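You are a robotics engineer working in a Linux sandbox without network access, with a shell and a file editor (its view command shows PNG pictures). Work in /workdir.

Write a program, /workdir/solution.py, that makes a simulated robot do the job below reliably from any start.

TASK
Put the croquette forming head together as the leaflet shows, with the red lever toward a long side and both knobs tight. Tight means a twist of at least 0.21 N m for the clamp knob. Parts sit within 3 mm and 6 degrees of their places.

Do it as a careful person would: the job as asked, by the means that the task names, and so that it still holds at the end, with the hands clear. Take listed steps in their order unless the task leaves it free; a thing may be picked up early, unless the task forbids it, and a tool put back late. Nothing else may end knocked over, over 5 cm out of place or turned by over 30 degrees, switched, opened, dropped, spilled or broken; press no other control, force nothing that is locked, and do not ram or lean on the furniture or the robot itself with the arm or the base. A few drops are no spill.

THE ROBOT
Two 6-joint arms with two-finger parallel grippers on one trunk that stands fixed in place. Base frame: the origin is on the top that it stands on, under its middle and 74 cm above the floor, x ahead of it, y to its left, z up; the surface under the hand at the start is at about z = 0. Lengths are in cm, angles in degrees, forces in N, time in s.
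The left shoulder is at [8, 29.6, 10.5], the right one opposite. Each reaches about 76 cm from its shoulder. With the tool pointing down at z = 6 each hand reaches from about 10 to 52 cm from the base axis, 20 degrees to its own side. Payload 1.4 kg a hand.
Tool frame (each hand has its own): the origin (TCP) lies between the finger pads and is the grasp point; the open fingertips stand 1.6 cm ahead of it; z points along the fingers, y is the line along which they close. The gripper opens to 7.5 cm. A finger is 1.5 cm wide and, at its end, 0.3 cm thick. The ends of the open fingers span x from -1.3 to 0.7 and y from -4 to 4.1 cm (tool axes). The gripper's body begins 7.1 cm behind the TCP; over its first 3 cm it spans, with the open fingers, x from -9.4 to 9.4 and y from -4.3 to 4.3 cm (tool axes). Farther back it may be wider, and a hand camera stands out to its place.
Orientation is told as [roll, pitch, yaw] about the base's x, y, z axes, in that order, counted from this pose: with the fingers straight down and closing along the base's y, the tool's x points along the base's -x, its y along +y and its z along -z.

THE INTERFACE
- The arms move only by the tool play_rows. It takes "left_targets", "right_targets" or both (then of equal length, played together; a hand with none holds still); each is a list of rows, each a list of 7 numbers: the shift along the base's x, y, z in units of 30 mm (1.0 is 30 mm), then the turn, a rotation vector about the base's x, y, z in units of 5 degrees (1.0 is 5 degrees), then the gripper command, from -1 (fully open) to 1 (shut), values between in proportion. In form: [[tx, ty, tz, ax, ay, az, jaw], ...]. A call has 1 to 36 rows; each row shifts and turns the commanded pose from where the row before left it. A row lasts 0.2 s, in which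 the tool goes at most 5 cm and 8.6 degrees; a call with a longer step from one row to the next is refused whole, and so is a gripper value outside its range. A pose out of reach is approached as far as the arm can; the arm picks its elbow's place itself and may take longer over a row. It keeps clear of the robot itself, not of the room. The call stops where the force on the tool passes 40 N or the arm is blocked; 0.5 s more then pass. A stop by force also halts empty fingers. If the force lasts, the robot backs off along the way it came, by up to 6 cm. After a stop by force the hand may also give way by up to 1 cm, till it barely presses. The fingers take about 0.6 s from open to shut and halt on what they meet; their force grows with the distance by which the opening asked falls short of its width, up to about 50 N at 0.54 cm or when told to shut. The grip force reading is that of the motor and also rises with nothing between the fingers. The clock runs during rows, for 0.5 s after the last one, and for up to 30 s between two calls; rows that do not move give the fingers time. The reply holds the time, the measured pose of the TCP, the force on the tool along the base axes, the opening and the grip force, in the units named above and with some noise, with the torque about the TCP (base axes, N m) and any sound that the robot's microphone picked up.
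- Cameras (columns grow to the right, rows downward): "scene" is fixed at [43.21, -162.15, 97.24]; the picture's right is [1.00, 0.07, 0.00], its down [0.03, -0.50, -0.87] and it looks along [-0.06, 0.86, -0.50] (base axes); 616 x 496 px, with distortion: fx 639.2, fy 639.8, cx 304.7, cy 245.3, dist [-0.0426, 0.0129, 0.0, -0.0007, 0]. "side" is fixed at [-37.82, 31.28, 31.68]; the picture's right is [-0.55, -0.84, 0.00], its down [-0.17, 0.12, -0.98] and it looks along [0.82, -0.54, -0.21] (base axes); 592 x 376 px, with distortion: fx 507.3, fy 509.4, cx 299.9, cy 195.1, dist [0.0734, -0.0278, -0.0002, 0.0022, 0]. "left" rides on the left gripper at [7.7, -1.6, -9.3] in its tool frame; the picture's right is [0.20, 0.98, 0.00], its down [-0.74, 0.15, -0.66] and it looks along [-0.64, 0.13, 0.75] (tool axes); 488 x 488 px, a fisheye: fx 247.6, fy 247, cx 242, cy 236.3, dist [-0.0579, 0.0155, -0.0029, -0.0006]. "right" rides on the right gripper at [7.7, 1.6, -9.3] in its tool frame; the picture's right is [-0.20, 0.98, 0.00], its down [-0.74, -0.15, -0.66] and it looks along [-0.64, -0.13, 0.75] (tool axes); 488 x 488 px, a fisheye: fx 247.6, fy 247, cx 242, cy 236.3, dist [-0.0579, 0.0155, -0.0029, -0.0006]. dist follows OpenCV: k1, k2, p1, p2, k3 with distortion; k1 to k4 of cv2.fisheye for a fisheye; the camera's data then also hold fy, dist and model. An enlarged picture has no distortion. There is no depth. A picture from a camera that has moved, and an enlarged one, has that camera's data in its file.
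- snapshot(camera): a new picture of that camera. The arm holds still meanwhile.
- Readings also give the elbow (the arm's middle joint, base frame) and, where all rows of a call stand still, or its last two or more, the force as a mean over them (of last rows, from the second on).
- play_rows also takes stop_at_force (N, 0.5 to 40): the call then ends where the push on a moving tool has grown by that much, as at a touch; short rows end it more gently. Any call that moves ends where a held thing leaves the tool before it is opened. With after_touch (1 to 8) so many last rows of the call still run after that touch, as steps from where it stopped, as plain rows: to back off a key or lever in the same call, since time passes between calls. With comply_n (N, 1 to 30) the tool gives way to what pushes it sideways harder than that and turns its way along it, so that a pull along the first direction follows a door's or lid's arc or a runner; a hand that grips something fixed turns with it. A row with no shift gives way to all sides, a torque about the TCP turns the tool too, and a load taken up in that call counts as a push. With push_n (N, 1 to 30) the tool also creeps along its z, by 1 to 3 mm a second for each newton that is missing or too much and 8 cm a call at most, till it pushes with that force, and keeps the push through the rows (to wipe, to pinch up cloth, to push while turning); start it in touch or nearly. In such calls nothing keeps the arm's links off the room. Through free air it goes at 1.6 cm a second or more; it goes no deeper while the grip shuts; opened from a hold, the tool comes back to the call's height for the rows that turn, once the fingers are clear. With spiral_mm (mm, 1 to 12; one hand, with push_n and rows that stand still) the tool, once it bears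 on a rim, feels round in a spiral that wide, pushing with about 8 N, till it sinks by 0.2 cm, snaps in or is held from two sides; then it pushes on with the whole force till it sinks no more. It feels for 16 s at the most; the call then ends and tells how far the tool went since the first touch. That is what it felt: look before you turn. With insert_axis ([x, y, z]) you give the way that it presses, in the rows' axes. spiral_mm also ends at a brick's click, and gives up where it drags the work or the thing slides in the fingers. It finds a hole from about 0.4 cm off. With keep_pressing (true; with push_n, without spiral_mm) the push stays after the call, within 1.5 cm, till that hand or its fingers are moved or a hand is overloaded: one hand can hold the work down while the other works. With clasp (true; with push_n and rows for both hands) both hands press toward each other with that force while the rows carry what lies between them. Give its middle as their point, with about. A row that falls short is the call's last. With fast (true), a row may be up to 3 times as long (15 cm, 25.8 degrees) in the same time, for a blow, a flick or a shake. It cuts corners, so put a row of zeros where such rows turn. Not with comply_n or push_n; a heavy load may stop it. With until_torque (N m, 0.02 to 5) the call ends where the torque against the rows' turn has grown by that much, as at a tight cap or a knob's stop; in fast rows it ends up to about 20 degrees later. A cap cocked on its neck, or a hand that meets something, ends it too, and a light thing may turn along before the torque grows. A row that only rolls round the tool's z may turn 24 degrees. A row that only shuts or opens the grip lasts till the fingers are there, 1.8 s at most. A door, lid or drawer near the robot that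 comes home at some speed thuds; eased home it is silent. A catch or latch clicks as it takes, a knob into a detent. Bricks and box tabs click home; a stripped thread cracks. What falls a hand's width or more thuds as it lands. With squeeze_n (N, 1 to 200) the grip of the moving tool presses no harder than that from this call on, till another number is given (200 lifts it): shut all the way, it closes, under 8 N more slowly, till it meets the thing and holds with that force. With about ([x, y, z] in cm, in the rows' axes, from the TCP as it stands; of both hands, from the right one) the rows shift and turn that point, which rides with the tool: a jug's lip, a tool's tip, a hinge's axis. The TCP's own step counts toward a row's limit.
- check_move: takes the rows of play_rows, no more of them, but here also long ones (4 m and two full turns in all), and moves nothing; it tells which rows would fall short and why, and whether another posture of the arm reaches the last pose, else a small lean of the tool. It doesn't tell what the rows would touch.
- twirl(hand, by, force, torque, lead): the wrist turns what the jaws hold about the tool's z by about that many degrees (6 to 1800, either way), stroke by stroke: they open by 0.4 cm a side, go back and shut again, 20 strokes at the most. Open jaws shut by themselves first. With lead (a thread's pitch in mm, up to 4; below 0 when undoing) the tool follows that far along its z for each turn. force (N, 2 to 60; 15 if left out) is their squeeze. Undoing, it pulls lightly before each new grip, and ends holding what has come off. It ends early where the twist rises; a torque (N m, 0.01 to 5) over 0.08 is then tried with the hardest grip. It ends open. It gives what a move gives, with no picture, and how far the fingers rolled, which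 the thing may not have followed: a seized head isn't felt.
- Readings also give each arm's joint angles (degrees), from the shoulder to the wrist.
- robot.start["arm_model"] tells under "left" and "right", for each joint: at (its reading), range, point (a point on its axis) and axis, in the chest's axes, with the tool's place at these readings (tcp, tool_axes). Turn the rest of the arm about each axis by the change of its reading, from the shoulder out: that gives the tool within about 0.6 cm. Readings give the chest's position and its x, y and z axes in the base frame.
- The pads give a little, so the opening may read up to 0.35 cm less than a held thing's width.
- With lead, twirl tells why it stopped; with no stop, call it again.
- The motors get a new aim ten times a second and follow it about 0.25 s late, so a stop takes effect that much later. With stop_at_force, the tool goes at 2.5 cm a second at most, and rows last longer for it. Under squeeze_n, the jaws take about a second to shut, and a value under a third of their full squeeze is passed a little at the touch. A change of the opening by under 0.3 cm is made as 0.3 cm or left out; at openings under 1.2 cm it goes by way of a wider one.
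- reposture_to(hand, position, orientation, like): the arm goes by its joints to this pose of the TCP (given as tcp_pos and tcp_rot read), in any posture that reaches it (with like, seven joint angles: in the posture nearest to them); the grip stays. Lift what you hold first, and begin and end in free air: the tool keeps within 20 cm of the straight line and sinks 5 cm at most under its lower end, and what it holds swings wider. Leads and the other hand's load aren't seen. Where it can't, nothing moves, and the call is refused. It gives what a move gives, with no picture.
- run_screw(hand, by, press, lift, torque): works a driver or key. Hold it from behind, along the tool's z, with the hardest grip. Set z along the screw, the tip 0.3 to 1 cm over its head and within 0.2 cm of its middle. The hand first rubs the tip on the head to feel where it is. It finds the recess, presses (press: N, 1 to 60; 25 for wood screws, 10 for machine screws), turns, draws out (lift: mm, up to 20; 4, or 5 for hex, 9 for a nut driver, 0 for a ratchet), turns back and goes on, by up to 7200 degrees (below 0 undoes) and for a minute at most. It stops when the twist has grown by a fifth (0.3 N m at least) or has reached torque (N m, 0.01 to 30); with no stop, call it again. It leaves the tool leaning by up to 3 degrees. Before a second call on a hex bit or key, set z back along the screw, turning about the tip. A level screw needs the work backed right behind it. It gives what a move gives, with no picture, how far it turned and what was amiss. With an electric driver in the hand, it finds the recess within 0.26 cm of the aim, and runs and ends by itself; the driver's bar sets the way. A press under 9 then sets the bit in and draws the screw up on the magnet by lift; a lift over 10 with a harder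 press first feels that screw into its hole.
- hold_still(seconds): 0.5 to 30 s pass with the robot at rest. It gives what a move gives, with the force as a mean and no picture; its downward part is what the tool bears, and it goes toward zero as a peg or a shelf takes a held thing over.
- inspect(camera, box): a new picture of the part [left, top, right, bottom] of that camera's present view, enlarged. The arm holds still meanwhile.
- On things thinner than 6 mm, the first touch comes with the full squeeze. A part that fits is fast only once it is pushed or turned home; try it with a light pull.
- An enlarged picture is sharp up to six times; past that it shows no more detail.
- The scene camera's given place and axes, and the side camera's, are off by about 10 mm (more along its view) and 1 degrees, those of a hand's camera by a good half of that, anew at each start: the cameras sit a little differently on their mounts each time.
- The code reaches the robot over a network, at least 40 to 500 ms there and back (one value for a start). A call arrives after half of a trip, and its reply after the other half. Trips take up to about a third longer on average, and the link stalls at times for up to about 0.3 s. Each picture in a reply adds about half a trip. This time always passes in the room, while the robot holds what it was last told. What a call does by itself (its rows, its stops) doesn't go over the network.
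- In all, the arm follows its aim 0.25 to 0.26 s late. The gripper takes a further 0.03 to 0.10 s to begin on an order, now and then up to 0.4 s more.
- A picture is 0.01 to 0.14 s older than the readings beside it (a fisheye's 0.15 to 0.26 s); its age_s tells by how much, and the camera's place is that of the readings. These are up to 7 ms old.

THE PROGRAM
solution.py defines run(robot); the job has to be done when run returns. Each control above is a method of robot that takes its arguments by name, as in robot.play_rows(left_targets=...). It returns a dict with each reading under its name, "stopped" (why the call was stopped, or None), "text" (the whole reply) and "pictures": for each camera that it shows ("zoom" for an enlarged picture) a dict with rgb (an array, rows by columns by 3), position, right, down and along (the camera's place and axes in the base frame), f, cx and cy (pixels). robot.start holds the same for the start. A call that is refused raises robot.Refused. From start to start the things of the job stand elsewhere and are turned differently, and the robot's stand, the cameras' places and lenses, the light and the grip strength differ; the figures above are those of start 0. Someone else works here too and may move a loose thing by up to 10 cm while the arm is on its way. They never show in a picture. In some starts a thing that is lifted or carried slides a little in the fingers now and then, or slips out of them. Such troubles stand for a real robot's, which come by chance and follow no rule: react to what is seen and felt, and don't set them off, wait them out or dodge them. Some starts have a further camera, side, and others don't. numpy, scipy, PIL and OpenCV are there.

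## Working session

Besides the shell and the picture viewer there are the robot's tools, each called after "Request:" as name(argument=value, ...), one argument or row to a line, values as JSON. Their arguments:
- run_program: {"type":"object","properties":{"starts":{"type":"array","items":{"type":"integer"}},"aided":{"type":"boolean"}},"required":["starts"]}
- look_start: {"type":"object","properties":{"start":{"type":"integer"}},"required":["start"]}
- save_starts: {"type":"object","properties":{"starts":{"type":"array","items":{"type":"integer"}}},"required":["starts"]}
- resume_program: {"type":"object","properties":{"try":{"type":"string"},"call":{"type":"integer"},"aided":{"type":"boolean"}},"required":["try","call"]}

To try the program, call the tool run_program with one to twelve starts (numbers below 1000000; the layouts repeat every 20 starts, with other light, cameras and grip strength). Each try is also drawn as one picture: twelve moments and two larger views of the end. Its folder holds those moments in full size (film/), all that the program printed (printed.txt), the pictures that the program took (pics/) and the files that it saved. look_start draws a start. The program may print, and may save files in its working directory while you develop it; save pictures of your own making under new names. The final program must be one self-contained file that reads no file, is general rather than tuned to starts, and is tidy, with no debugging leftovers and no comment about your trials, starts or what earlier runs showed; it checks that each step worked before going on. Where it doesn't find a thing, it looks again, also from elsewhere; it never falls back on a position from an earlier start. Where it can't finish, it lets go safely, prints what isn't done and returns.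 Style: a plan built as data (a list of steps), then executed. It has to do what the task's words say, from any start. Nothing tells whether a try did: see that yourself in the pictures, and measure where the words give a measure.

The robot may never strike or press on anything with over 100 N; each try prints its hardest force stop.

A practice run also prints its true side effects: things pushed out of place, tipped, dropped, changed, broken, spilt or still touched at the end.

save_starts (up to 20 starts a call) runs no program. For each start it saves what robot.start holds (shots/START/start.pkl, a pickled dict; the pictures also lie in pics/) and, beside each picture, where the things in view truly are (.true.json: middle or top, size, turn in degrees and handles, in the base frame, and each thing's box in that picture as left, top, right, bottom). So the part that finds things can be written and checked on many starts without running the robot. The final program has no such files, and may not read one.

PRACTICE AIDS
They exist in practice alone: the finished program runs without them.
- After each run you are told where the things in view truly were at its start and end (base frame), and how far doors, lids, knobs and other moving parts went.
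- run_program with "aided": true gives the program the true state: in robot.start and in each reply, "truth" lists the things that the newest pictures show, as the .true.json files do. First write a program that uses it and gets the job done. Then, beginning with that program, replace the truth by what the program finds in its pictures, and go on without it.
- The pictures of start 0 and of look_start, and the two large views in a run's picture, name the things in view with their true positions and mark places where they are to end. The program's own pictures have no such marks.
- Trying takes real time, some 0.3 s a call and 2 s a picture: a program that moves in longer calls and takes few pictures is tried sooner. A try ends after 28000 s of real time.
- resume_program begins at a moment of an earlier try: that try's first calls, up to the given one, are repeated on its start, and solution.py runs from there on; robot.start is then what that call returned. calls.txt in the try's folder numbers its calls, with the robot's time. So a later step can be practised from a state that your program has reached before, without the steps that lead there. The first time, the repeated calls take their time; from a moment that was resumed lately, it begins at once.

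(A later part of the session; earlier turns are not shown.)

```bash
cd /workdir; cat src/find.py src/bench.py src/grasp.py src/plan.py
```

```text
# ---------------------------------------------------------------- finding things on the table

FACES = {"plate": PLATE_TOP, "ring": RING_TOP, "bridge": BRIDGE_TOP, "jaw": JAW_TOP,
         "nozzle": NOZZLE_TOP, "sleeve": SLEEVE_TOP, "knob": KNOB_TOP, "tube": TUBE_TOP}
PERIODS = {"plate": 180, "ring": 360, "bridge": 180, "jaw": 360}
# How far off a pose may be (cm and radians) before it is fitted.
UNCALIBRATED = np.array([1.5, 1.5, 1.5, 0.08, 0.08, 0.1])
CALIBRATED = np.array([0.5, 0.5, 0.25, 0.012, 0.012, 0.05])
LYING = np.array([0.6, 0.6, 0.2, 0.008, 0.008, 0.1])


def middle_of(kind):
    """The middle of a part's main body, in its own frame."""
    return np.array([3.5, 0.9, 0.0]) if kind == "jaw" else np.zeros(3)


def about_middle(kind, T):
    """A part as a body around its middle, and that middle's pose."""
    shift = pose(p=middle_of(kind))
    return [(SHAPES[kind], inv(shift))], T @ shift


def laid_flat(kind, T):
    middle = apply(T, middle_of(kind))
    return flat(middle[0], middle[1], yaw_of(T)) @ pose(p=-middle_of(kind))


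class Overhead:
    """A picture redrawn as the level z would look from straight above."""

    def __init__(self, view, z=1.4, centre=None, half=36.0, cell=0.15, steepest=66):
        self.view, self.z, self.cell, self.eye = view, z, cell, view.T[:3, 3]
        self.corner = (self.eye[:2] if centre is None else centre[:2]) - half
        self.n = 4 * int(half / cell / 2)
        P = self.places(np.stack(np.meshgrid(np.arange(self.n), np.arange(self.n)), -1))
        seen = apply(inv(view.T), P)
        uv = view.project(seen)
        self.image = view.sample(uv)
        clear = view.clear(seen[2::4, 2::4].reshape(-1, 3), 0.2).reshape(self.n // 4, -1)
        self.valid = cv2.resize(clear.astype(np.float32), None, fx=4, fy=4) > 0.9
        self.valid &= unit(self.eye - P)[..., 2] > np.cos(np.radians(steepest))
        self.fields = {}

    def places(self, cells):
        return np.concatenate([self.corner + self.cell * cells, np.full(cells.shape[:-1] + (1,), self.z)], -1)

    def field(self, blur, stride):
        if (blur, stride) not in self.fields:
            field = edge_directions(128 * self.image ** (0.5 / GAMMA), blur) * self.valid
            self.fields[blur, stride] = np.ascontiguousarray(field[:, ::stride, ::stride], np.float32)
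        return self.fields[blur, stride]

    def matches(self, kind, most, least=0.3, slack=0.0):
        """The likeliest poses of an upright part, by the edges of its top face, as (score, pose)."""
        shape, top = SHAPES[kind], FACES[kind]
        on_face = np.nonzero(np.abs(shape.points[:, 2] - top) < 0.03)[0]
        on_face = on_face[np.linspace(0, len(on_face) - 1, 90 if kind in PERIODS else 48).astype(int)]
        points, tangents = shape.points[on_face] - middle_of(kind), shape.tangents[on_face]
        scale = (self.eye[2] - self.z) / (self.eye[2] - top)
        stride = 2 if kind in PERIODS else 1
        field = self.field(2 * stride + round(slack / self.cell), stride)
        yaws = np.arange(0, PERIODS[kind], 7.5 if kind == "jaw" else 4) if kind in PERIODS else [0.0]
        pad, n = int(12 * scale / self.cell / stride), field.shape[1]
        field = np.pad(field, ((0, 0), (pad, pad), (pad, pad)))
        best, best_yaw = np.zeros((n, n), np.float32), np.zeros((n, n))
        for yaw in yaws:
            R = about_z(yaw)
            at = np.round(points @ R.T * scale / self.cell / stride).astype(int) + pad
            normal = tangents @ (about_z(90) @ R).T
            total = np.zeros((n, n), np.float32)
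            for k, (x, y, _) in zip(direction_index(normal), at):
                total += field[k, y:y + n, x:x + n]
            best_yaw[total > best] = yaw
            best = np.maximum(best, total)
        best /= len(points)
        found = []
        while len(found) < most and best.max() > least:
            y, x = np.unravel_index(best.argmax(), best.shape)
            p = self.eye + (self.places(stride * np.array([x, y])) - self.eye) / scale
            found.append((float(best[y, x]), flat(p[0], p[1], best_yaw[y, x]) @ pose(p=-middle_of(kind))))
            cv2.circle(best, (int(x), int(y)), int(1.2 / self.cell / stride), 0, -1)
        return found


def fit_part(view, kind, T, spread=LYING, others=(), reach=6):
    """Refine a part's pose T (base frame) in one picture."""
    bodies, middle = about_middle(kind, T)
    eye = inv(view.T)
    fit = fit_edges(view, bodies, eye @ middle, spread, [(s, eye @ B) for s, B in others], reach)
    return fit._replace(X=view.T @ fit.X @ bodies[0][1])


def seek(view, bodies, T, spread, others, span=1.0, swing=0.06):
    """Fit bodies that are expected within span (cm) and swing (radians) of the pose T (base frame)."""
    eye = inv(view.T)
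    others = [(shape, eye @ B) for shape, B in others]
    grid = lattice((span, span / 10), (span, span / 10), None, None, None, (swing, 0.02) if swing else None)
    start, _ = best_shift(view, bodies, eye @ T, grid, others, blur=4)
    fit = fit_edges(view, bodies, start, spread, others, reach=10, prior=eye @ T)
    return fit._replace(X=view.T @ fit.X)


def spot_plate(views, guesses=(), load=()):
    """The pose of the plate, which may bear a load [(shape, seat)], or None if the pictures do not show it."""
    fits = []
    for view in views:
        for T in [*guesses, *(T for _, T in Overhead(view).matches("plate", 2, slack=0.8))]:
            for reach in (14, 6):
                fit = fit_part(view, "plate", T, UNCALIBRATED, [(shape, T @ seat) for shape, seat in load], reach)
                T = fit.X
            fits.append(fit)
    best = max(fits, key=lambda fit: fit.share * min(1.0, fit.count / 500), default=None)
    return laid_flat("plate", best.X) if best and best.share > 0.42 else None


def vote(views, shape, poses, blur):
    """How well the shape's edges agree with all the pictures, for each of the poses."""
    pick = np.linspace(0, len(shape.points) - 1, 110).astype(int)
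    ends = np.r_[shape.points[pick], shape.points[pick] + 0.2 * shape.tangents[pick]]
    scores = np.zeros(len(poses))
    for view in views:
        field = view.directions(blur) - view.directions(blur).mean(0)
        X = inv(view.T) @ poses
        uv = view.project((ends @ X[:, :3, :3].transpose(0, 2, 1) + X[:, None, :3, 3]).astype(np.float32))
        uv, ahead = uv[:, :len(pick)], uv[:, len(pick):]
        kind = (direction_index((ahead - uv).reshape(-1, 2)).reshape(len(poses), -1) + 4) % 8
        at = np.clip(uv + 0.5, 0, len(field[0]) - 1).astype(int)
        scores += (field[kind, at[..., 1], at[..., 0]] * view.shows(uv, 12)).mean(1)
    return scores


def find_leaflet(views, base):
    """The pose of the leaflet, which stands facing the arm's base."""
    shape, rough = SHAPES["leaflet"], []
    offsets = np.array([flat(x, y) for x in np.arange(-36, 37, 2.0) for y in np.arange(36, 76, 1.5)])
    for yaw in np.arange(-110, 11, 3.0):
        poses = flat(base[0], base[1], yaw) @ offsets
        scores = vote(views, shape, poses, 8)
        rough.append((scores.max(), poses[scores.argmax()]))
    around = np.array([flat(d[0], d[1], d[5]) for d in lattice((2.4, 0.4), (1.6, 0.4), None, None, None, (3, 0.75))])
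    poses = np.vstack([T @ around for _, T in sorted(rough, key=lambda r: -r[0])[:5]])
    return poses[vote(views, shape, poses, 3).argmax()]


# ---------------------------------------------------------------- the map of the table

COUNTS = {"plate": 1, "ring": 1, "bridge": 1, "jaw": 6, "nozzle": 1, "knob": 2, "tube": 1, "sleeve": 2}
TALLEST_PART = 4.5
Evidence = namedtuple("Evidence", "weight share T")


class Part:
    """A thing on the table; once it is fitted, seat is its place in the plate's frame."""

    def __init__(self, kind, T):
        self.kind, self.shape, self.T, self.seat = kind, SHAPES[kind], T, None

    def middle(self):
        return apply(self.T, middle_of(self.kind))

    def points(self):
        return apply(self.T, self.shape.points)


def is_free(relief, kind, T):
    """Whether next to nothing else stands where the part would."""
    inner = middle_of(kind) + 0.8 * (SHAPES[kind].points[::8] - middle_of(kind))
    return np.mean(relief.under(apply(T, inner), 0.0) > 0.1) < 0.1


def same_place(kind, A, B):
    near = np.linalg.norm(apply(A, middle_of(kind)) - apply(B, middle_of(kind))) < 0.8
    return near and (kind not in PERIODS or abs(wrap(yaw_of(A) - yaw_of(B), PERIODS[kind])) < 10)


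class Bench:
    """What stands where; used holds points at which there is known to be table."""

    def __init__(self, base):
        self.fixtures, self.parts = [(stands_shape(base), np.eye(4))], []
        self.used, self.bad_grasps = [], []

    @property
    def plate(self):
        return self.of("plate")[0]

    def of(self, kind):
        return [p for p in self.parts if p.kind == kind]

    def loose(self, kind):
        return [p for p in self.of(kind) if p.seat is None]

    def fitted(self):
        return [p for p in self.parts if p.seat is not None and p.kind != "plate"]

    def missing(self):
        return [kind for kind, count in COUNTS.items() if len(self.of(kind)) < count]

    def bodies(self, *without):
        return self.fixtures + [(p.shape, p.T) for p in self.parts if p not in without]

    def relief(self, *without):
        return Relief(self.bodies(*without))

    def skyline(self, carried=None):
        """What the hand has to pass over: the known things, and any part that could stand anywhere."""
        return Relief(self.bodies(carried)[1:], TALLEST_PART if self.parts else STUD_TOP - 1.5)

    def add(self, kind, T):
        part = Part(kind, T)
        part.seat = np.eye(4) if kind == "plate" else None
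        self.parts.append(part)
        self.used.append(part.points()[::10, :2])
        return part

    def forget(self, part):
        self.parts = [p for p in self.parts if p is not part]

    def put_plate(self, T):
        for part in self.parts:
            if part.seat is not None:
                part.T = laid_flat("plate", T) @ part.seat

    def sight_assembly(self, view, onto):
        """The plate's frame as the picture shows it, going by the parts that guide the next one."""
        fit = seek(view, [(self.plate.shape, np.eye(4))], self.plate.T, CALIBRATED, self.bodies(self.plate))
        if fit.share < 0.4:
            raise Trouble("the base plate is not where it was")
        self.put_plate(fit.X)
        if onto == "plate":
            return fit.X
        guides, eye = [p for p in self.fitted() if p.kind == onto], inv(view.T)
        others = [(p.shape, eye @ (p.T if p.seat is None else fit.X @ p.seat)) for p in self.parts if p not in guides]
        spread = [0.1, 0.1, 0.02, 0.001, 0.001, 0.01]
        return view.T @ fit_edges(view, [(p.shape, p.seat) for p in guides], eye @ fit.X, spread, others, reach=8).X

    def evidence(self, views, kind, T, *without):
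        """How much the pictures show of the place T, how well they agree that such a part is there, and its pose."""
        votes, bodies, enough = [], self.bodies(*without), min(450, 0.3 * len(SHAPES[kind].points))
        for view in views:
            distance = np.linalg.norm(apply(T, middle_of(kind)) - view.T[:3, 3])
            if distance < 42:
                fit = fit_part(view, kind, T, others=bodies)
                votes.append((min(1.0, (25 / distance) ** 2) * min(1.0, fit.count / enough) ** 2, fit))
        weight = sum(w for w, _ in votes)
        if weight == 0:
            return Evidence(0.0, 0.0, T)
        best = max(votes, key=lambda v: v[0] * v[1].share)[1]
        return Evidence(weight, sum(w * fit.share for w, fit in votes) / weight, laid_flat(kind, best.X))

    def review(self, views):
        """Strike those loose parts off the map that the pictures show to be gone; tells whether there were any."""
        looked = [(p, self.evidence(views, p.kind, p.T, p)) for p in self.parts if p.seat is None]
        gone = [part for part, seen in looked if seen.weight > 0.7 and seen.share < 0.33]
        for part in gone:
            self.forget(part)
        return bool(gone)

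    def detect(self, views):
        """Add those of the missing parts that the pictures show."""
        overheads = [Overhead(view) for view in views] if self.missing() else []
        for kind in self.missing():
            relief, candidates = self.relief(), []
            guesses = [m for overhead in overheads for m in overhead.matches(kind, COUNTS[kind] + 4)]
            for _, T in sorted(guesses, key=lambda m: -m[0]):
                if is_free(relief, kind, T) and not any(same_place(kind, T, U) for _, U in candidates):
                    seen = self.evidence(views, kind, T)
                    candidates.append((seen.share * seen.weight / (seen.weight + 0.12), seen.T))
            for support, T in sorted(candidates, key=lambda c: -c[0]):
                if support > 0.5 and kind in self.missing() and is_free(self.relief(), kind, T):
                    self.add(kind, T)


# ---------------------------------------------------------------- choosing grasps

# ways: where the fingertips go and how the hand is turned (part frame); twins: turns that leave the part alike;
# rise: how far above its grasp the hand is clear of the part.
Grip = namedtuple("Grip", "ways width twins rise")
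ALL_ROUND = range(0, 360, 5)
GRIPS = {
    "jaw": Grip([((PEG[0], PEG[1], 1.6), yaw) for yaw in range(0, 360, 15)], 1.2, [0], 2.3),
    "ring": Grip([((*polar(3.47, a), 0.03), a + side) for a in range(-45, 226, 15) for side in (90, -90)], 4.2, [0], 1.6),
    "bridge": Grip([((0, 0, 0.12), 0)], 5.5, [0, 180], 1.8),
    "sleeve": Grip([((0, 0, 1.7), 0)], 1.8, ALL_ROUND, 2.4),
    "knob": Grip([((0, 0, 0.6), 0), ((0, 0, 1.15), 0)], 2.9, ALL_ROUND, 2.2),
    "nozzle": Grip([((0, 0, 1.8), 0)], 4.0, ALL_ROUND, 2.5),
    "tube": Grip([((0, 0, 3.3), 0)], 2.4, ALL_ROUND, 2.1),
}
GRIP_POINT = np.array([-0.1, 0.0, FINGER_TIP])
LEANS = (0, 7, 14, 20, 26, 32, 38, 42, 45, 47, 49, 51, -12, -24)
STEEPEST_FITTING = 26
PICK_GAP, RELEASE_GAP = 1.7, 0.8
BAD_GRASP = np.array([0.2, 0.2, 0.2, 0.8])
Grasp = namedtuple("Grasp", "cost part hand target")


def hand_on(way, lean):
    """The tool's pose in the part's frame."""
    point, yaw = way
    slope = np.sin(np.radians(lean))
    return tool_pose(np.add(point, (*polar(0.5 * max(slope, 0), yaw), 0.45 * abs(slope))), yaw, lean) @ pose(p=-GRIP_POINT)


def awkwardness(arm, relief, T, opening, rise, sway=0.0):
    """A cost for having the hand at T and up to rise above it; infinite where it cannot be."""
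    margin = arm.margin(T)
    if margin > 1.5:
        margin = min(margin, arm.margin(arm.above(T, rise, sway)))
    if margin <= 1.5:
        return np.inf
    points = hand_points(round(opening, 1))
    points = apply(T, points) + (0.15 - 0.09 * (np.linalg.norm(points, axis=1) - 3.5).clip(0))[:, None] * UP
    if relief.clearance(points, 0.25) < 0:
        return np.inf
    tight = sum(cost for room, cost in ((0.5, 1.0), (1.0, 0.5), (1.75, 0.25)) if relief.clearance(points, room) < 0)
    q = arm.joints(T)
    return tight + 0.08 * max(0, 12 - margin) + 0.03 * max(0, 35 - np.degrees(q[2])) + 0.3 * q[5] ** 2


def rolled(hand, roll):
    """The hand tipped sideways about its fingertips."""
    tips = pose(p=apply(hand, GRIP_POINT))
    return tips @ pose(turn(np.radians(roll) * unit(cross(hand[:3, 1], UP)))) @ inv(tips) @ hand


def best_grasp(arm, bench, parts, targets, rise, steepest=90, roll=0):
    """The easiest way to take one of the parts to one of the target poses, or None."""
    grip, best = GRIPS[parts[0].kind], Grasp(np.inf, None, None, None)
    reliefs, opening = [bench.relief(part) for part in parts], min(FULL_OPENING, grip.width + PICK_GAP)
    there = reliefs[0] if len(parts) == 1 else bench.relief()
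    for lean in LEANS:
        for way in grip.ways if 0.03 * abs(lean) < best.cost and abs(lean) <= steepest else ():
            turned = [flat(0, 0, twin) @ hand_on(way, lean) for twin in grip.twins]
            picks = [(awkwardness(arm, relief, part.T @ rolled(G, roll), opening, grip.rise, 0.5), part, G)
                     for part, relief in zip(parts, reliefs) for G in turned
                     if not any(np.allclose(part.T @ rolled(G, roll), bad, rtol=0, atol=BAD_GRASP) for bad in bench.bad_grasps)]
            cost, part, G = min(picks, key=lambda p: p[0], default=(np.inf, None, None))
            cost += 0.03 * abs(lean)
            for target, put in product(targets, turned) if cost < best.cost else ():
                total = cost + awkwardness(arm, there, target @ put, grip.width + RELEASE_GAP, rise)
                if total < best.cost:
                    best = Grasp(total, part, rolled(G, roll), target @ put @ inv(G))
    return best if best.part else None


def nearer_grasp(arm, bench, parts):
    """A way to move one of the parts to a free spot; the hand tips sideways only if it must."""
    for rolls in ((0,), (14, -14)):
        for part in sorted(parts, key=lambda p: arm.polar(p.middle())[1]):
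            spots = free_spots(arm, bench, part)
            grasps = list(filter(None, (best_grasp(arm, bench, [part], spots, 2.0, roll=roll) for roll in rolls)))
            if grasps:
                return min(grasps, key=lambda grasp: grasp.cost)
    return None


def free_spots(arm, bench, part):
    """Poses on empty table, amid the places where parts have lain and within easy reach."""
    relief, spots = bench.relief(part), []
    known = cv2.convexHull(np.vstack(bench.used).astype(np.float32))
    for radius, azimuth, yaw in product((28, 34, 40), range(-20, 80, 8), range(0, PERIODS.get(part.kind, 45), 45)):
        x, y = arm.chain.base[:2] + polar(radius, azimuth)
        T = flat(x, y, yaw) @ pose(p=-middle_of(part.kind))
        if cv2.pointPolygonTest(known, (x, y), True) > 3 and relief.under(apply(T, part.shape.points[::6]), 2.5).max() < 0.05:
            spots.append(T)
    return spots


STROKE_STEP, KNOB_OPENING = 10, 4.6


def best_stroke(arm, bench, knob):
    """Poses of the hand about the knob's foot, in clockwise order, for the longest stroke that the arm can make."""
    foot, relief, best = pose(p=knob.T[:3, 3]), bench.relief(knob), []
    azimuth, _ = arm.polar(knob.middle())
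    for lean in (0, 7, 14, 20, 26, 32):
        hands = [hand_on(((0, 0, 0.7), azimuth + a), lean) for a in range(90, -91, -STROKE_STEP)]
        runs = groupby(hands, lambda hand: np.isfinite(awkwardness(arm, relief, raised(foot @ hand, -0.8), KNOB_OPENING, 1.5)))
        longest = max((list(run) for possible, run in runs if possible), key=len, default=[])
        if len(longest) > len(best) + 2:
            best = longest
    if len(best) < 5:
        raise Trouble("the hand cannot turn the knob")
    return best


# ---------------------------------------------------------------- the plan

# seats: where the part may end (plate frame); onto: the parts that guide it; depth: how far it goes down on them;
# bias: how far to one side it starts, to keep off its neighbours.
Fitting = namedtuple("Fitting", "name kind seats onto depth bias", defaults=[(0, 0, 0)])
Screwing = namedtuple("Screwing", "name seat")
JAW_BIASES = [(0, 0, 0)] + [(0.03, 0.06, 0)] * 4 + [(0.07, 0.015, 0)]
JAW_LEVEL = PLATE_TOP + JAW_TOP
BRIDGE_LEVEL = PLATE_TOP + SLEEVE_TOP
KNOB_LEVEL = BRIDGE_LEVEL + BRIDGE_TOP
THREAD_LEVEL = KNOB_LEVEL + 0.78
NOZZLE_LEVEL = KNOB_LEVEL - SPIGOT
STUDS = (("first", -STUD_X), ("second", STUD_X))
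PLAN = [
    *(Fitting(f"jaw {k + 1} on its pin", "jaw", [flat(0, 0, 60 * k, PLATE_TOP)], "plate", JAW_TOP, bias)
      for k, bias in enumerate(JAW_BIASES)),
    Fitting("drive ring over the pegs", "ring", [flat(0, 0, yaw, JAW_LEVEL) for yaw in (0, 180)], "jaw", 1.6),
    *(Fitting(f"{which} sleeve on its stud", "sleeve", [flat(x, 0, 0, PLATE_TOP)], "plate", STUD_TOP - PLATE_TOP) for which, x in STUDS),
    Fitting("bridge on the studs", "bridge", [flat(0, 0, 0, BRIDGE_LEVEL)], "plate", STUD_TOP - BRIDGE_LEVEL),
    *(step for which, x in STUDS for step in (
        Fitting(f"{which} knob on its stud", "knob", [flat(x, 0, 0, THREAD_LEVEL)], "plate", STUD_TOP - THREAD_LEVEL),
        Screwing(f"{which} knob screwed tight", flat(x, 0, 0, KNOB_LEVEL)))),
    Fitting("nozzle in the bridge", "nozzle", [flat(0, 0, 0, NOZZLE_LEVEL)], "bridge", SPIGOT),
    Fitting("filling tube in the nozzle", "tube", [flat(0, 0, 0, NOZZLE_LEVEL + NOZZLE_TOP - SHANK)], "nozzle", SHANK),
]
```

```bash
cd /workdir; cat src/scout.py src/hand.py
```

```text
# ---------------------------------------------------------------- getting to know the table

# Stations are (azimuth, radius, height, lean) about the arm's base; plate looks are (lean, sideways lean, spin).
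FINGER_LOOKS = [(6.0, (15, 24, 13, -20)), (4.0, (-20, 24, 13, -15))]
NEAR_LOOKS = [(-20, 24, 13, -15), (15, 24, 13, -15), (48, 24, 13, -15), (74, 24, 13, -15),
              (68, 36, 12, 0), (42, 36, 12, 0), (15, 36, 12, 0), (-15, 36, 12, 0)]
FAR_LOOKS = [(-28, 45, 12, 10), (-8, 51, 12, 20), (8, 54, 13, 25), (22, 50, 13, 20), (50, 46, 12, 10)]
PLATE_LOOKS = [(0, 0, 0), (30, 0, 0), (10, 20, -90), (10, 20, -50), (10, -20, 90), (10, -20, 50), (-15, 0, 0), (15, 0, 20)]
LOOKING_OPENING = 0.6


class Scout:
    """Looks over the table with the empty hand and keeps the map up to date."""

    def __init__(self, arm, bench):
        self.arm, self.bench, self.rounds = arm, bench, 0

    def go(self, T):
        self.arm.travel(self.arm.within_reach(T), self.bench.skyline())

    def looks(self, stations):
        """Pictures from those stations that can be reached; each new round of looking shifts them a little."""
        views, shift = [], (0, 6, -6)[self.rounds % 3]
        for azimuth, radius, height, lean in stations:
            with suppress(Unreachable):
                self.go(self.arm.station(azimuth + shift, radius, height, lean, spin=3 * shift))
                views.append(self.arm.look())
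        return views

    def sight_fingers(self):
        """Where the fingers are as seen from their camera."""
        arm, fits, given = self.arm, [], inv(self.arm.given_mount)
        for opening, station in FINGER_LOOKS:
            arm.asked = opening
            self.go(arm.station(*station))
            view = arm.look((124, 170, 364, 410))
            view.hidden, bodies = [], [(finger_outline(view.opening), np.eye(4))]
            start, _ = best_shift(view, bodies, given, lattice((1.2, 0.15), (1.2, 0.15), (1.2, 0.3), None, None, None), blur=4)
            fits.append(fit_edges(view, bodies, start, [0.6, 0.6, 0.6, 0.01, 0.01, 0.01], reach=14, prior=given))
        return [fit for fit in fits if fit.share > 0.55]

    def calibrate(self, views, fingers, plate):
        """Look at the plate from many sides to learn the arm's errors; gives the plate's pose."""
        arm, bodies, views = self.arm, [(SHAPES["plate"], np.eye(4))], list(views)
        azimuth, _ = arm.polar(plate[:3, 3])
        for lean, side, spin in PLATE_LOOKS:
            aimed = pose(about_z(azimuth) @ turn([np.radians(side), 0, 0]), plate[:3, 3]) @ tool_pose((0, 0, 2), 0, lean)
            with suppress(Unreachable):
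                self.go(aimed @ pose(about_z(-spin), (0, 0, -10.5)))
                views.append(arm.look_at(apply(plate, SHAPES["plate"].points)))
        for span in (2.4, 0.6):
            sightings, grid = [], lattice((span, 0.3), (span, 0.3), None, None, None, (span / 25, 0.03))
            for view in views:
                X, _ = best_shift(view, bodies, inv(arm.place_camera(view).T) @ plate, grid, blur=4)
                fit = fit_edges(view, bodies, fit_edges(view, bodies, X, UNCALIBRATED, reach=16).X, UNCALIBRATED, reach=6)
                if fit.share > 0.48 and fit.count >= 500:
                    sightings.append((view.joints, fit))
            if len(sightings) < 4:
                raise Trouble("the base plate could not be measured")
            plate = arm.calibrate(sightings, fingers, plate)
        return plate

    def survey(self):
        """Calibrate the arm and draw the first map."""
        arm, bench = self.arm, self.bench
        try:
            fingers = self.sight_fingers()
            arm.grip(LOOKING_OPENING)
            views = self.looks(NEAR_LOOKS)
            plate = spot_plate(views)
            if plate is None:
                raise Trouble("the base plate was not found")
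            bench.add("plate", self.calibrate(views, fingers, plate))
            views = [arm.place_camera(view) for view in views]
            bench.fixtures.append((SHAPES["leaflet"], find_leaflet(views, arm.chain.base)))
            bench.detect(views + self.looks(FAR_LOOKS))
        finally:
            self.rounds += 1

    def search(self, point):
        """Look the table over around a point, and farther off for as long as parts are missing."""
        arm, bench = self.arm, self.bench
        azimuth, radius = arm.polar(point)
        radius = np.clip(radius, 20, 52)
        lean = np.interp(radius, (20, 36, 52), (-15, 0, 25))
        near = [(azimuth + np.degrees(side / radius), min(radius + out, 54), 11, lean) for side, out in ((0, 4), (9, -3), (-9, -3))]
        arm.asked, seen = LOOKING_OPENING, []
        self.rounds += 1
        for stations in (near, NEAR_LOOKS[:4], NEAR_LOOKS[4:], FAR_LOOKS):
            views = self.looks(stations)
            bench.review(views)
            seen += views
            bench.detect(seen)
            if not bench.missing():
                return

    def find_plate_again(self):
        """Look for the plate around its last place, and farther off if it is not there."""
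        bench = self.bench
        azimuth, radius = self.arm.polar(bench.plate.middle())
        self.arm.asked = LOOKING_OPENING
        for stations in ([(azimuth + side, radius - 2, 13, 5) for side in (-10, 10)], NEAR_LOOKS):
            T = spot_plate(self.looks(stations), [bench.plate.T], [(p.shape, p.seat) for p in bench.fitted()])
            if T is not None:
                bench.put_plate(min((T, T @ flat(0, 0, 180)), key=lambda U: abs(wrap(yaw_of(U) - yaw_of(bench.plate.T)))))
                return
        raise Trouble("the base plate was not found")


# ---------------------------------------------------------------- picking up and setting down

IN_HAND = np.array([0.15, 0.05, 0.15, 0.012, 0.025, 0.04])
BACK_OFF = pose(p=(0, 0, -2.5))


def squared(hold, point):
    """The hold once the fingers have centred the part's point between them and turned its sides flat to the pads."""
    R = turn(np.arcsin(hold[1, 2]) * unit(cross((0, 1, 0), hold[:3, 2]))) @ hold[:3, :3]
    return pose(R, apply(hold, point) * (1, 0, 1) - R @ point)


class Hand:
    """The gripper with the part that it holds; hold is that part's pose in the tool's frame."""

    def __init__(self, arm, bench):
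        self.arm, self.bench = arm, bench
        self.part, self.hold, self.doubt, self.share = None, None, None, 0.0

    def go(self, T):
        load = apply(self.hold, self.part.shape.points[::3]) if self.part else np.zeros((0, 3))
        self.doubt = np.diag(IN_HAND ** 2)
        self.arm.travel(self.arm.within_reach(T), self.bench.skyline(self.part), load)

    def grips(self, part):
        """Whether the fingers stand as far apart as the part is wide."""
        return -0.5 < self.arm.opening() - GRIPS[part.kind].width < 0.3

    def sight_loose(self, part):
        """Look at a loose part from close by and note where it lies."""
        view = self.arm.look_at(part.points())
        bodies, middle = about_middle(part.kind, part.T)
        fit = seek(view, bodies, middle, CALIBRATED, self.bench.bodies(part), swing=0.06 * (part.kind in PERIODS))
        if fit.share < 0.45:
            raise Trouble(f"the {part.kind} is not where it was")
        part.T = fit.X @ bodies[0][1]

    def slid_hold(self, view, others):
        """Of the ways in which the part can have slid or swung in the fingers, the one that the picture shows."""
        pad = pose(p=GRIP_POINT - (0, 0, 0.7))
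        swings = [pad @ pose(turn(np.radians([0, pitch, spin]))) @ inv(pad) @ self.hold
                  for pitch in range(-24, 25, 4) for spin in (range(-18, 19, 6) if self.part.kind == "jaw" else [0])]
        grid, eye = lattice((1.0, 0.125), None, (1.25, 0.125), None, None, None), inv(self.arm.mount)
        found = [(best_shift(view, [(self.part.shape, hold)], eye, grid, others, blur=4), hold) for hold in swings]
        (X, _), hold = max(found, key=lambda f: f[0][1])
        return self.arm.mount @ X @ hold

    def sight_held(self, view):
        """Note how the part sits in the hand."""
        part, eye, hold = self.part, inv(self.arm.mount), self.hold
        others = [(shape, inv(view.T) @ B) for shape, B in self.bench.bodies(part)]
        fit = fit_edges(view, [(part.shape, hold)], eye, self.doubt, others, reach=12)
        if fit.share < self.share - 0.08:
            slid = self.slid_hold(view, others)
            second = fit_edges(view, [(part.shape, slid)], eye, 2 * IN_HAND, others, reach=12)
            if second.share > fit.share + 0.05:
                fit, hold, self.doubt = second, slid, np.diag(IN_HAND ** 2)
        if fit.share < 0.4 or not self.grips(part):
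            raise Trouble(f"the {part.kind} is not in the hand as it should be")
        self.hold, self.share = self.arm.mount @ fit.X @ hold, fit.share
        self.doubt = np.linalg.inv(np.linalg.inv(self.doubt) + fit.info) + np.diag((IN_HAND / 4) ** 2)
        part.T = view.tool @ self.hold

    def close_on(self, grasp, wary):
        """Steer the open fingers onto the part by sight and shut them; when wary, check its neighbours first."""
        arm, part, grip = self.arm, grasp.part, GRIPS[grasp.part.kind]
        arm.asked = opening = min(FULL_OPENING, grip.width + PICK_GAP)
        self.go(arm.above(part.T @ grasp.hand, 3.0) @ BACK_OFF)
        if wary and self.bench.review([arm.look()]):
            raise Trouble("something has been moved")
        self.sight_loose(part)
        for _ in range(4):
            arm.settle(arm.above(part.T @ grasp.hand, grip.rise), 0.6)
            self.sight_loose(part)
            if np.linalg.norm(gap(arm.above(part.T @ grasp.hand, grip.rise), arm.tool())[:3] * [1, 0.6, 0.4]) < 0.18:
                break
        if arm.lower(part.T @ grasp.hand) < 0.5:
            arm.grip(0.0)
        if arm.asked or not self.grips(part):
            self.bench.bad_grasps.append(part.T @ grasp.hand)
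            arm.grip(opening)
            arm.lift(grip.rise + 1.0)
            raise Trouble(f"the fingers missed the {part.kind}")

    def pick(self, grasp, wary):
        arm, part = self.arm, grasp.part
        try:
            self.close_on(grasp, wary)
        except Trouble as trouble:
            if not isinstance(trouble, Unreachable):
                self.bench.forget(part)
            raise
        hold = squared(inv(arm.tool()) @ part.T, apply(grasp.hand, GRIP_POINT))
        self.part, self.hold, self.doubt, self.share = part, hold, np.diag(IN_HAND ** 2), 0.65
        arm.lift(max(GRIPS[part.kind].rise, 1.0 - self.bench.relief(part).clearance(part.points(), 0.25)))
        arm.move(arm.within_reach(arm.goal() @ BACK_OFF))
        self.sight_held(arm.look_at(apply(arm.tool() @ hold, part.shape.points), least=100))

    def let_go(self):
        grip = GRIPS[self.part.kind]
        self.arm.grip(grip.width + RELEASE_GAP)
        self.part = None
        self.arm.lift(grip.rise + 0.5)

    def set_down(self, target):
        """Stand the held part on the table."""
        arm, part = self.arm, self.part
        self.go(raised(target @ inv(self.hold), 2.0) @ BACK_OFF)
        with suppress(Trouble):
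            self.sight_held(arm.look_at(apply(arm.tool() @ self.hold, part.shape.points), least=100))
        T = target @ inv(self.hold)
        arm.settle(raised(T, 0.8), 0.6)
        arm.lower(raised(T, -0.15))
        part.T = target
        self.let_go()

    def free(self):
        """Get the hand empty: put aside what it holds, or note that the part has slipped out."""
        arm, part = self.arm, self.part
        if part is None:
            return
        arm.grip(0.0, squeeze_n=200)
        if arm.opening() < 0.4:
            self.part = None
            self.bench.forget(part)
            return
        relief, opening = self.bench.relief(part), GRIPS[part.kind].width + RELEASE_GAP
        arm.lift(max(0.5, 1.0 - relief.clearance(apply(arm.tool() @ self.hold, part.shape.points), 0.25)))
        spots = [T @ flat(0, 0, twin) for T in free_spots(arm, self.bench, part) for twin in GRIPS[part.kind].twins]
        costs = [awkwardness(arm, relief, T @ inv(self.hold), opening, 2.0) for T in spots]
        if not np.isfinite(costs).any():
            raise Trouble(f"there is no room to put the {part.kind} down")
        self.set_down(spots[int(np.argmin(costs))])
```

```bash
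cd /workdir; cat src/job.py src/debug.py src/cfg.py; ls runs | tail -30; ls tools; nproc; free -m
```

```text
# ---------------------------------------------------------------- fitting parts

HOVER = 0.4
PROBES = [(0, 0, 0)] * 2 + [(*polar(r, a), 0) for r, turns in ((0.08, (0, 180, 90, 270)), (0.15, (45, 225, 135, 315))) for a in turns]
MATING = {"jaw": [PIN, (*JAW_TIP, 0)], "ring": [(3.1, 0, 0), (-3.1, 0, 0)], "bridge": [(STUD_X, 0, 0), (-STUD_X, 0, 0)]}
SLACK = {"jaw": 1.0, "ring": 1.6, "bridge": 1.0, "sleeve": 1.2, "knob": 0.8, "nozzle": 0.7, "tube": 1.0}


def misalignment(kind, miss):
    """How far the part's holes and edges are off sideways, measured against the play that they have."""
    points = np.array(MATING.get(kind, [(0, 0, 0)]), float)
    return np.hypot(*(miss[:3] + np.cross(miss[3:], points))[:, :2].T).max() / SLACK[kind]


def look_at_seat(arm, bench, part):
    plate = bench.plate.points()
    near = np.linalg.norm(plate[:, :2] - part.middle()[:2], axis=1) < 8.5
    return arm.look_at(np.vstack([part.points(), plate[near]]))


class Fitter:
    """Carries out the Fitting steps."""

    def __init__(self, hand):
        self.hand, self.arm, self.bench = hand, hand.arm, hand.bench

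    def fetch(self, step, wary):
        """Take up a part for the step, by way of a nearer spot if need be; gives its seat."""
        arm, bench = self.arm, self.bench
        parts = [p for p in bench.loose(step.kind) if p.T[2, 3] > 1.0] or bench.loose(step.kind)
        if not parts:
            raise Trouble(f"no {step.kind} was found")
        for _ in range(3):
            grasp = best_grasp(arm, bench, parts, [bench.plate.T @ seat for seat in step.seats], step.depth + 1.2, STEEPEST_FITTING)
            if grasp:
                self.hand.pick(grasp, wary)
                return inv(bench.plate.T) @ grasp.target
            grasp = nearer_grasp(arm, bench, parts)
            if not grasp:
                break
            self.hand.pick(grasp, wary)
            self.hand.set_down(grasp.target)
        bench.bad_grasps.clear()
        raise Trouble(f"the hand cannot get at the {step.kind}")

    def line_up(self, step, seat):
        """Bring the held part to rest just over the seat; gives the seat's pose as last seen."""
        arm, hand, part, lift = self.arm, self.hand, self.hand.part, pose(p=(step.depth + HOVER) * UP)
        target = self.bench.plate.T @ seat
        for look in range(7):
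            if look:
                arm.settle(target @ lift @ inv(hand.hold), 0.6)
            part.T = arm.tool() @ hand.hold
            view = look_at_seat(arm, self.bench, part)
            hand.sight_held(view)
            target = self.bench.sight_assembly(view, step.onto) @ seat
            if arm.margin(target @ inv(hand.hold)) < 0 or self.bench.relief(part).clearance(
                    apply(target @ inv(hand.hold), hand_points(round(arm.opening(), 1))), 0.0) < -0.5:
                raise Trouble(f"the {part.kind} has slid too far in the fingers")
            miss = gap(target @ lift, part.T)
            if part.kind not in PERIODS:
                target, miss[5] = target @ flat(0, 0, np.degrees(miss[5])), 0
            if look and misalignment(part.kind, miss) < 0.07 + 0.01 * look and abs(miss[2]) < 0.3:
                break
        return target

    def level(self, target):
        """How high the held part is over the target."""
        return gap(target, self.arm.tool() @ self.hand.hold)[2]

    def enter(self, step, seat):
        """Get the held part started on its guides, trying a little to each side if it lands on them."""
        arm = self.arm
        over = max(step.depth + HOVER, STUD_TOP - seat[2, 3]) + 1.0
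        self.hand.go(raised(self.bench.plate.T @ seat, over) @ inv(self.hand.hold))
        for aside in PROBES:
            target = self.line_up(step, seat @ pose(p=np.add(step.bias, aside)))
            above, wanted = arm.goal(), step.depth - (0.95 if step.kind == "jaw" else 0.7)
            arm.move(raised(above, wanted - self.level(target), target[:3, 2]), 0.4)
            if self.level(target) < wanted + 0.35:
                return target
            arm.move(raised(above, 0.8))
        raise Trouble(f"the {step.kind} does not go on")

    def insert(self, target):
        """Take the part down to its seat, shaking it loose where it catches."""
        arm, level, catches = self.arm, self.level(target), 0
        bottom = raised(arm.goal(), -level, target[:3, 2])
        while catches < 4:
            wanted = max(level - 2.0, -0.25 - 0.15 * catches)
            arm.move(raised(bottom, wanted, target[:3, 2]), 0.4)
            level = self.level(target)
            if level > wanted + 0.5:
                catches += 1
                arm.play_joints(arm.shake(raised(bottom, max(wanted, level - 0.9), target[:3, 2])))
                level = self.level(target)
            if level < 0.25 + 0.07 * catches:
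                return

    def check_seat(self, step, part, seat):
        """See where the part has ended up; it counts as fitted only if that is its seat."""
        bench, spread, swing = self.bench, [0.2, 0.2, 0.3, 0.04, 0.04, 0.05], 0.06 * (part.kind in PERIODS)
        part.T = bench.plate.T @ seat
        view = look_at_seat(self.arm, bench, part)
        bodies, middle = about_middle(part.kind, bench.sight_assembly(view, "plate") @ seat)
        fit = seek(view, bodies, middle, spread, bench.bodies(part), 0.3, swing)
        if fit.share < 0.55:
            fits = [seek(view, bodies, raised(middle, level), spread, bench.bodies(part), 1.0, 4 * swing)
                    for level in np.arange(0, step.depth + 0.3, 0.35)]
            fit = max([fit] + [f for f in fits if f.share > fit.share + 0.08], key=lambda f: f.share)
        miss = gap(middle, fit.X)
        if fit.share < 0.4:
            bench.forget(part)
            raise Trouble(f"the {part.kind} is not at its place")
        if np.linalg.norm(miss[:3]) > 0.28 or np.linalg.norm(miss[3:]) > np.radians(5):
            part.T = fit.X @ bodies[0][1]
            raise Trouble(f"the {part.kind} does not sit right")
        part.seat = seat

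    def fit(self, step, wary):
        seat = self.fetch(step, wary)
        part = self.hand.part
        self.insert(self.enter(step, seat))
        self.hand.let_go()
        self.check_seat(step, part, seat)
        return part


# ---------------------------------------------------------------- screwing the knobs down

# Torques (N m) beyond what the hand feels when it turns a free knob.
SNUG, TIGHT, TIGHT_ENOUGH = 0.11, 0.39, 0.28
RUNNING_SQUEEZE, FULL_SQUEEZE = 20, 200
MOST_TURNS = 10


class Screwer:
    """Carries out the Screwing steps."""

    def __init__(self, hand):
        self.hand, self.arm, self.bench = hand, hand.arm, hand.bench

    def sight_knob(self, knob, seat):
        """Look at a knob on its stud; gives its height above the seat."""
        bench = self.bench
        view = look_at_seat(self.arm, bench, knob)
        target = bench.sight_assembly(view, "plate") @ seat
        expected = raised(target, knob.seat[2, 3] - seat[2, 3])
        fit = seek(view, [(knob.shape, np.eye(4))], expected, [0.05, 0.05, 0.3, 0.02, 0.02, 0.1], bench.bodies(knob), 0.1, 0)
        if fit.share < 0.4:
            bench.forget(knob)
            raise Trouble("the knob is not on its stud")
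        height = gap(target, fit.X)[2]
        knob.seat, knob.T = raised(seat, max(height, 0)), fit.X
        return height

    def take(self, knob, seat, hand, squeeze):
        """Shut the fingers on the knob; gives the pose of its foot."""
        arm = self.arm
        for _ in range(3):
            arm.settle(pose(p=knob.T[:3, 3]) @ hand, 0.3)
            self.sight_knob(knob, seat)
            foot = pose(p=knob.T[:3, 3])
            if np.linalg.norm(gap(foot @ hand, arm.tool())[:3] * [1, 0.6, 0.6]) < 0.22:
                break
        arm.grip(0.0, squeeze_n=squeeze)
        if not self.hand.grips(knob):
            raise Trouble("the fingers missed the knob")
        return foot

    def run_down(self, foot, stroke):
        """Turn the knob through one stroke; gives the torque at its end, or infinity if that rose on the way."""
        try:
            self.arm.play(paced([self.arm.goal()] + [foot @ hand for hand in stroke[1:]], 3.0), until_torque=0.12)
        except Halted:
            return np.inf
        return self.arm.twist()

    def tighten(self, foot, stroke, idle):
        """Turn the knob a few degrees at a time; tells whether it took the full torque."""
        torques = [0.0] * 4
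        for turned in range(3, STROKE_STEP * (len(stroke) - 1) + 1, 3):
            self.arm.play([foot @ flat(0, 0, -turned) @ stroke[0]] * 2)
            torques.append(self.arm.twist() - idle)
            if np.mean(torques[-2:]) > TIGHT:
                return True
        return np.mean(torques[-5:]) > TIGHT_ENOUGH

    def swing_to(self, foot, stroke, start):
        """Take the open fingers round the knob to that pose of the stroke."""
        arm = self.arm
        now = int(np.argmin([np.linalg.norm(gap(foot @ hand, arm.tool())[3:]) for hand in stroke]))
        way = stroke[start:now][::-1] if start < now else stroke[min(now + 1, start):start + 1]
        arm.play(paced([arm.goal()] + [raised(foot @ hand, 0.3) for hand in way], 3.0))

    def screw(self, step):
        arm, rise = self.arm, GRIPS["knob"].rise
        knob = min((p for p in self.bench.fitted() if p.kind == "knob"), key=lambda p: np.linalg.norm(gap(p.seat, step.seat)[:3]))
        stroke = best_stroke(arm, self.bench, knob)
        middle, idling, snug = max(0, len(stroke) // 2 - 3), [], False
        arm.asked = KNOB_OPENING
        self.hand.go(raised(pose(p=knob.T[:3, 3]) @ stroke[0], rise))
        for _ in range(MOST_TURNS * 360 // (STROKE_STEP * (len(stroke) - 1))):
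            idle, tight = np.median(idling or [0.05]), False
            try:
                if snug:
                    foot = self.take(knob, step.seat, stroke[middle], FULL_SQUEEZE)
                    snug, tight = False, self.tighten(foot, stroke[middle:middle + 7], idle)
                else:
                    foot = self.take(knob, step.seat, stroke[0], RUNNING_SQUEEZE)
                    idling.append(self.run_down(foot, stroke))
                    snug = idling[-1] > idle + SNUG
                    idling = [torque for torque in idling if torque < 0.3]
            finally:
                arm.grip(KNOB_OPENING, squeeze_n=FULL_SQUEEZE)
            if tight:
                arm.lift(rise + 0.5)
                if self.sight_knob(knob, step.seat) > 0.4:
                    raise Trouble("the knob is stiff but not down")
                return knob
            self.swing_to(foot, stroke, middle if snug else 0)
        raise Trouble("the knob does not get tight")


# ---------------------------------------------------------------- working through the plan

ATTEMPTS = 7


class Job:
    def __init__(self, robot):
        self.arm = Arm(robot)
        self.bench = Bench(self.arm.chain.base)
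        self.scout, self.hand = Scout(self.arm, self.bench), Hand(self.arm, self.bench)
        self.fitter, self.screwer = Fitter(self.hand), Screwer(self.hand)
        self.done = {}

    def pending(self):
        """The steps that are not done, or whose part is no longer in place."""
        return [step for step in PLAN if self.done.get(step.name) not in self.bench.fitted()]

    def take_stock(self, step, troubled):
        """Make sure that the hand is empty and the map is good enough for the step."""
        where = self.arm.tool()[:3, 3]
        self.hand.free()
        if not self.bench.parts:
            self.scout.survey()
        elif troubled:
            self.scout.find_plate_again()
            self.scout.search(where)
        if isinstance(step, Fitting) and not self.bench.loose(step.kind):
            self.scout.search(self.bench.plate.middle())

    def work(self):
        failures, troubled = Counter(), False
        while self.pending():
            step = self.pending()[0]
            try:
                self.take_stock(step, troubled)
                self.done[step.name] = self.fitter.fit(step, not troubled) if isinstance(step, Fitting) else self.screwer.screw(step)
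                troubled = False
            except Trouble as trouble:
                print(f"{step.name}: {trouble}")
                failures[step.name] += 1
                troubled = True
                if failures[step.name] == ATTEMPTS:
                    return

    def withdraw(self):
        """End with the hand empty and away from the work."""
        for _ in range(3):
            with suppress(Trouble):
                self.hand.free()
                self.scout.go(self.arm.station(-20, 22, 16))
                return


def run(robot):
    park_left_arm(robot)
    job = Job(robot)
    try:
        job.work()
    finally:
        job.withdraw()
    left = [step.name for step in job.pending()]
    print("Not done: " + "; ".join(left) if left else "The forming head is put together.")


# ================= development layer (not part of the final program)
import pickle as _pk, time as _time, traceback as _tb, os as _os
np.set_printoptions(precision=2, suppress=True, linewidth=220)
_LOG = open('log.txt', 'w'); _T0 = _time.time(); _VIEWS = []; _FITS = []; _DEG = np.array([1, 1, 1, 57.3, 57.3, 57.3]); _ST = {'n': 0, 'job': None, 'truth': []}
def note(*a):
    print('%4d %4.0f' % (_ST['n'], _time.time() - _T0), *a, file=_LOG, flush=True)
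class _Robot:
    def __init__(s, r): s.r = r; s.start = r.start; s.Refused = r.Refused; s.calls = []
    def __getattr__(s, n):
        def f(**k):
            r = getattr(s.r, n)(**k); _ST['n'] += 1
            s.calls.append((n, {a: b for a, b in k.items() if 'targets' not in a}, {a: b for a, b in r.items() if a not in ('pictures', 'text')}))
            if 'sound' in r.get('text', '').lower() or 'hear' in r.get('text', '').lower(): note('TEXT', [l for l in r['text'].split('\n') if 'sound' in l.lower() or 'hear' in l.lower()])
            if r.get('stopped'): note('STOPPED', r['stopped'][:90], r.get('right_tcp_pos'), 'w', r.get('right_grip_width'))
            if np.linalg.norm(r.get('right_force', 0)) > 15: note('FORCE', r['right_force'])
            return r
        return f
_look = Arm.look
def _look2(s, box=None):
    v = _look(s, box); v.id = len(_VIEWS)
    _VIEWS.append({k: x for k, x in v.__dict__.items() if k not in ('rgb', 'image', 'fields', 'hidden')} | {'n': _ST['n'], 'mount': s.mount}); return v
Arm.look = _look2
_NAME = {id(s): k for k, s in SHAPES.items()}
_fit_edges = fit_edges
def fit_edges(view, bodies, X, spread, others=(), reach=10, prior=None):
    f = _fit_edges(view, bodies, X, spread, others, reach, prior)
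    if _ST.get('rec') and hasattr(view, 'id'):
        nm = lambda B: [(_NAME.get(id(s)), b) for s, b in B if id(s) in _NAME]
        _FITS.append((view.id, nm(bodies), f.X, nm(others), f.share, X if prior is None else prior, spread))
        note('   fit v%d %s share %.2f n %d' % (view.id, _NAME.get(id(bodies[0][0])), f.share, f.count), gap(X if prior is None else prior, f.X) * _DEG)
    return f
def _wrap(cls, name, after=None, before=None):
    old = getattr(cls, name)
    def f(s, *a, **k):
        if before: before(s, *a, **k)
        r = old(s, *a, **k)
        if after: after(s, r, *a, **k)
        return r
    setattr(cls, name, f)
def _base(A, B): return np.r_[B[:3, 3] - A[:3, 3], np.degrees(turn_of(B[:3, :3] @ A[:3, :3].T))]
_F = lambda arm: np.array(arm.reply.get('right_force'))
def _quiet(cls, name):
    old = getattr(cls, name)
    def f(*a, **k):
        was = _ST.get('rec'); _ST['rec'] = False
        try: return old(*a, **k)
        finally: _ST['rec'] = was
    setattr(cls, name, f)
for _c, _n in ((Bench, 'detect'), (Bench, 'review'), (Scout, 'survey'), (Scout, 'find_plate_again')): _quiet(_c, _n)
_wrap(Arm, 'settle', lambda s, r, T, *a: note('   settle', _base(T, s.tool()), _F(s)))
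_wrap(Arm, 'calibrate', lambda s, r, S, F, P: note('calibrate', len(S), len(F), np.degrees(s.offsets), gap(s.given_mount, s.mount) * _DEG, 'rms', np.array([gap(s.chain.forward(q + s.offsets) @ s.mount, r @ inv(f.X)) for q, f in S]).std(0) * _DEG))
_wrap(Arm, 'lower', lambda s, r, T: note('   lower', _base(T, s.tool()), _F(s)))
_wrap(Hand, 'pick', lambda s, r, g, w: note('  picked w %.2f' % s.arm.opening(), 'hold vs plan', gap(inv(g.hand), s.hold) * _DEG), lambda s, g, w: note('  pick', g.part.kind, 'cost %.1f' % g.cost, 'az/r', np.array(s.arm.polar(g.part.middle())), 'q', np.degrees(s.arm.joints(g.part.T @ g.hand)).round(), 'lean %.0f' % tilt_of(g.hand)))
_wrap(Hand, 'slid_hold', lambda s, r, *a: note('  SLID?', gap(s.hold, r) * _DEG))
_wrap(Hand, 'set_down', None, lambda s, T: note('  SETDOWN', s.part.kind, T[:2, 3]))
_wrap(Fitter, 'level', lambda s, r, T: note('  level', gap(T, s.arm.tool() @ s.hand.hold) * _DEG, _F(s.arm)))
_wrap(Fitter, 'insert', None, lambda s, T: note('  insert'))
_wrap(Fitter, 'check_seat', None, lambda s, *a: note('  check'))
_wrap(Screwer, 'sight_knob', lambda s, r, *a: note('  KNOB height %.2f' % r, 'plate', s.bench.plate.T[:2, 3], round(yaw_of(s.bench.plate.T), 1)))
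_wrap(Screwer, 'run_down', lambda s, r, *a: note('  RUN %.2f' % r, 'w', s.arm.opening()))
_wrap(Screwer, 'tighten', lambda s, r, f, st, idle: note('  TIGHTEN', r, 'idle %.2f' % idle, np.array([c[2]['right_ft_torque'][2] for c in _ST['robot'].calls[_ST['t0']:]])), lambda s, *a: _ST.update(t0=len(_ST['robot'].calls)))
_wrap(Bench, 'forget', None, lambda s, p: note('  FORGET', p.kind, p.middle()))
_wrap(Bench, 'add', lambda s, p, *a: note('  part', p.kind, p.middle()[:2], round(yaw_of(p.T))))
_wrap(Scout, 'search', lambda s, r, p: note('SEARCHED', s.bench.missing()), lambda s, p: note('SEARCH', p))
_wrap(Scout, 'survey', lambda s, r: note('SURVEYED', s.bench.missing()))
_wrap(Scout, 'find_plate_again', lambda s, r: note('REPLATE', gap(_ST['pl'], s.bench.plate.T) * _DEG), lambda s: _ST.update(pl=s.bench.plate.T))
def _stock(job, step, troubled):
    if job.bench.parts and not troubled: _save(job, PLAN.index(step))
    note('STEP', PLAN.index(step), step.name, 'AGAIN' * troubled)
_wrap(Job, 'take_stock', None, _stock)
_misalignment = misalignment
def misalignment(kind, miss):
    r = _misalignment(kind, miss); note('  MISS %.3f' % r, miss * _DEG); return r
_print = print
def print(*a, **k):
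    if 'file' not in k: note('TROUBLE', *a)
    _print(*a, **k)
def _save(job, k):
    a, b = job.arm, job.bench
    _pk.dump(dict(offsets=a.offsets, mount=a.mount, given=a.given_mount, aim=a.aim, asked=a.asked, parts=[(p.kind, p.T, p.seat) for p in b.parts], done={n: b.parts.index(p) for n, p in job.done.items() if p in b.parts}, leaflet=b.fixtures[1][1], used=b.used, n=_ST['n'], start={k: x for k, x in _ST['start'].items() if k != 'pictures'} | {'pictures': {'right': _ST['start']['pictures']['right']}}), open('state%d.pkl' % k, 'wb'))
def _restore(robot, fn):
    d = _pk.load(open(fn, 'rb')); robot.start = _ST['start'] = d['start']; job = Job(robot); a, b = job.arm, job.bench
    a.offsets, a.mount, a.aim, a.asked = d['offsets'], d['mount'], d['aim'], d['asked']
    for kind, T, seat in d['parts']: b.add(kind, T).seat = seat
    job.done = {n: b.parts[i] for n, i in d['done'].items()}
    b.fixtures.append((SHAPES['leaflet'], d['leaflet'])); b.used = d['used']; _ST['n'] = d['n']
    a.reply = robot.hold_still(seconds=0.5)
    return job
RESUME = None; SKIP = ()
_run = run
def run(robot):
    robot = _ST['robot'] = _Robot(robot); _ST['start'] = robot.start; _ST['rec'] = True
    PLAN[:] = [s for k, s in enumerate(PLAN) if k not in SKIP]
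    try:
        if RESUME:
            job = _restore(robot, RESUME); job.work(); job.withdraw(); print([s.name for s in job.pending()])
        else: _run(robot)
    except Exception as e:
        note('FAILED', repr(e), _tb.format_exc()[-900:]); print('FAILED', repr(e))
    print('calls', _ST['n'], 'time', round(_time.time() - _T0))
    _pk.dump((_VIEWS, _FITS, robot.calls), open('dbg.pkl', 'wb'))

015_start0
015_start15
015_start17
015_start4
016_start0
016_start13
016_start17
016_start3
016_start4
016_start5
017_start0
017_start17
017_start18
017_start3
017_start4
018_start8
019_start13
019_start2
020_start20
020_start21
020_start22
020_start23
020_start24
020_start25
020_start26
020_start27
020_start28
020_start29
020_start30
020_start31
cal005.pkl
dev.py
ed.py
fits005.pkl
mont.py
names.py
ov.py
par1.pkl
params.py
plot.py
rect.py
res1.pkl
res18.pkl
res3.pkl
t1.py
t10.py
t11.py
t12.py
t13.py
t14.py
t15.py
t16.py
t2.py
t3.py
t4.py
t5.py
t6.py
t7.py
t8.py
t9.py
tl.sh
2
               total        used        free      shared  buff/cache   available
Mem:            3984         344        3407          13         460        3639
Swap:              0           0           0
```

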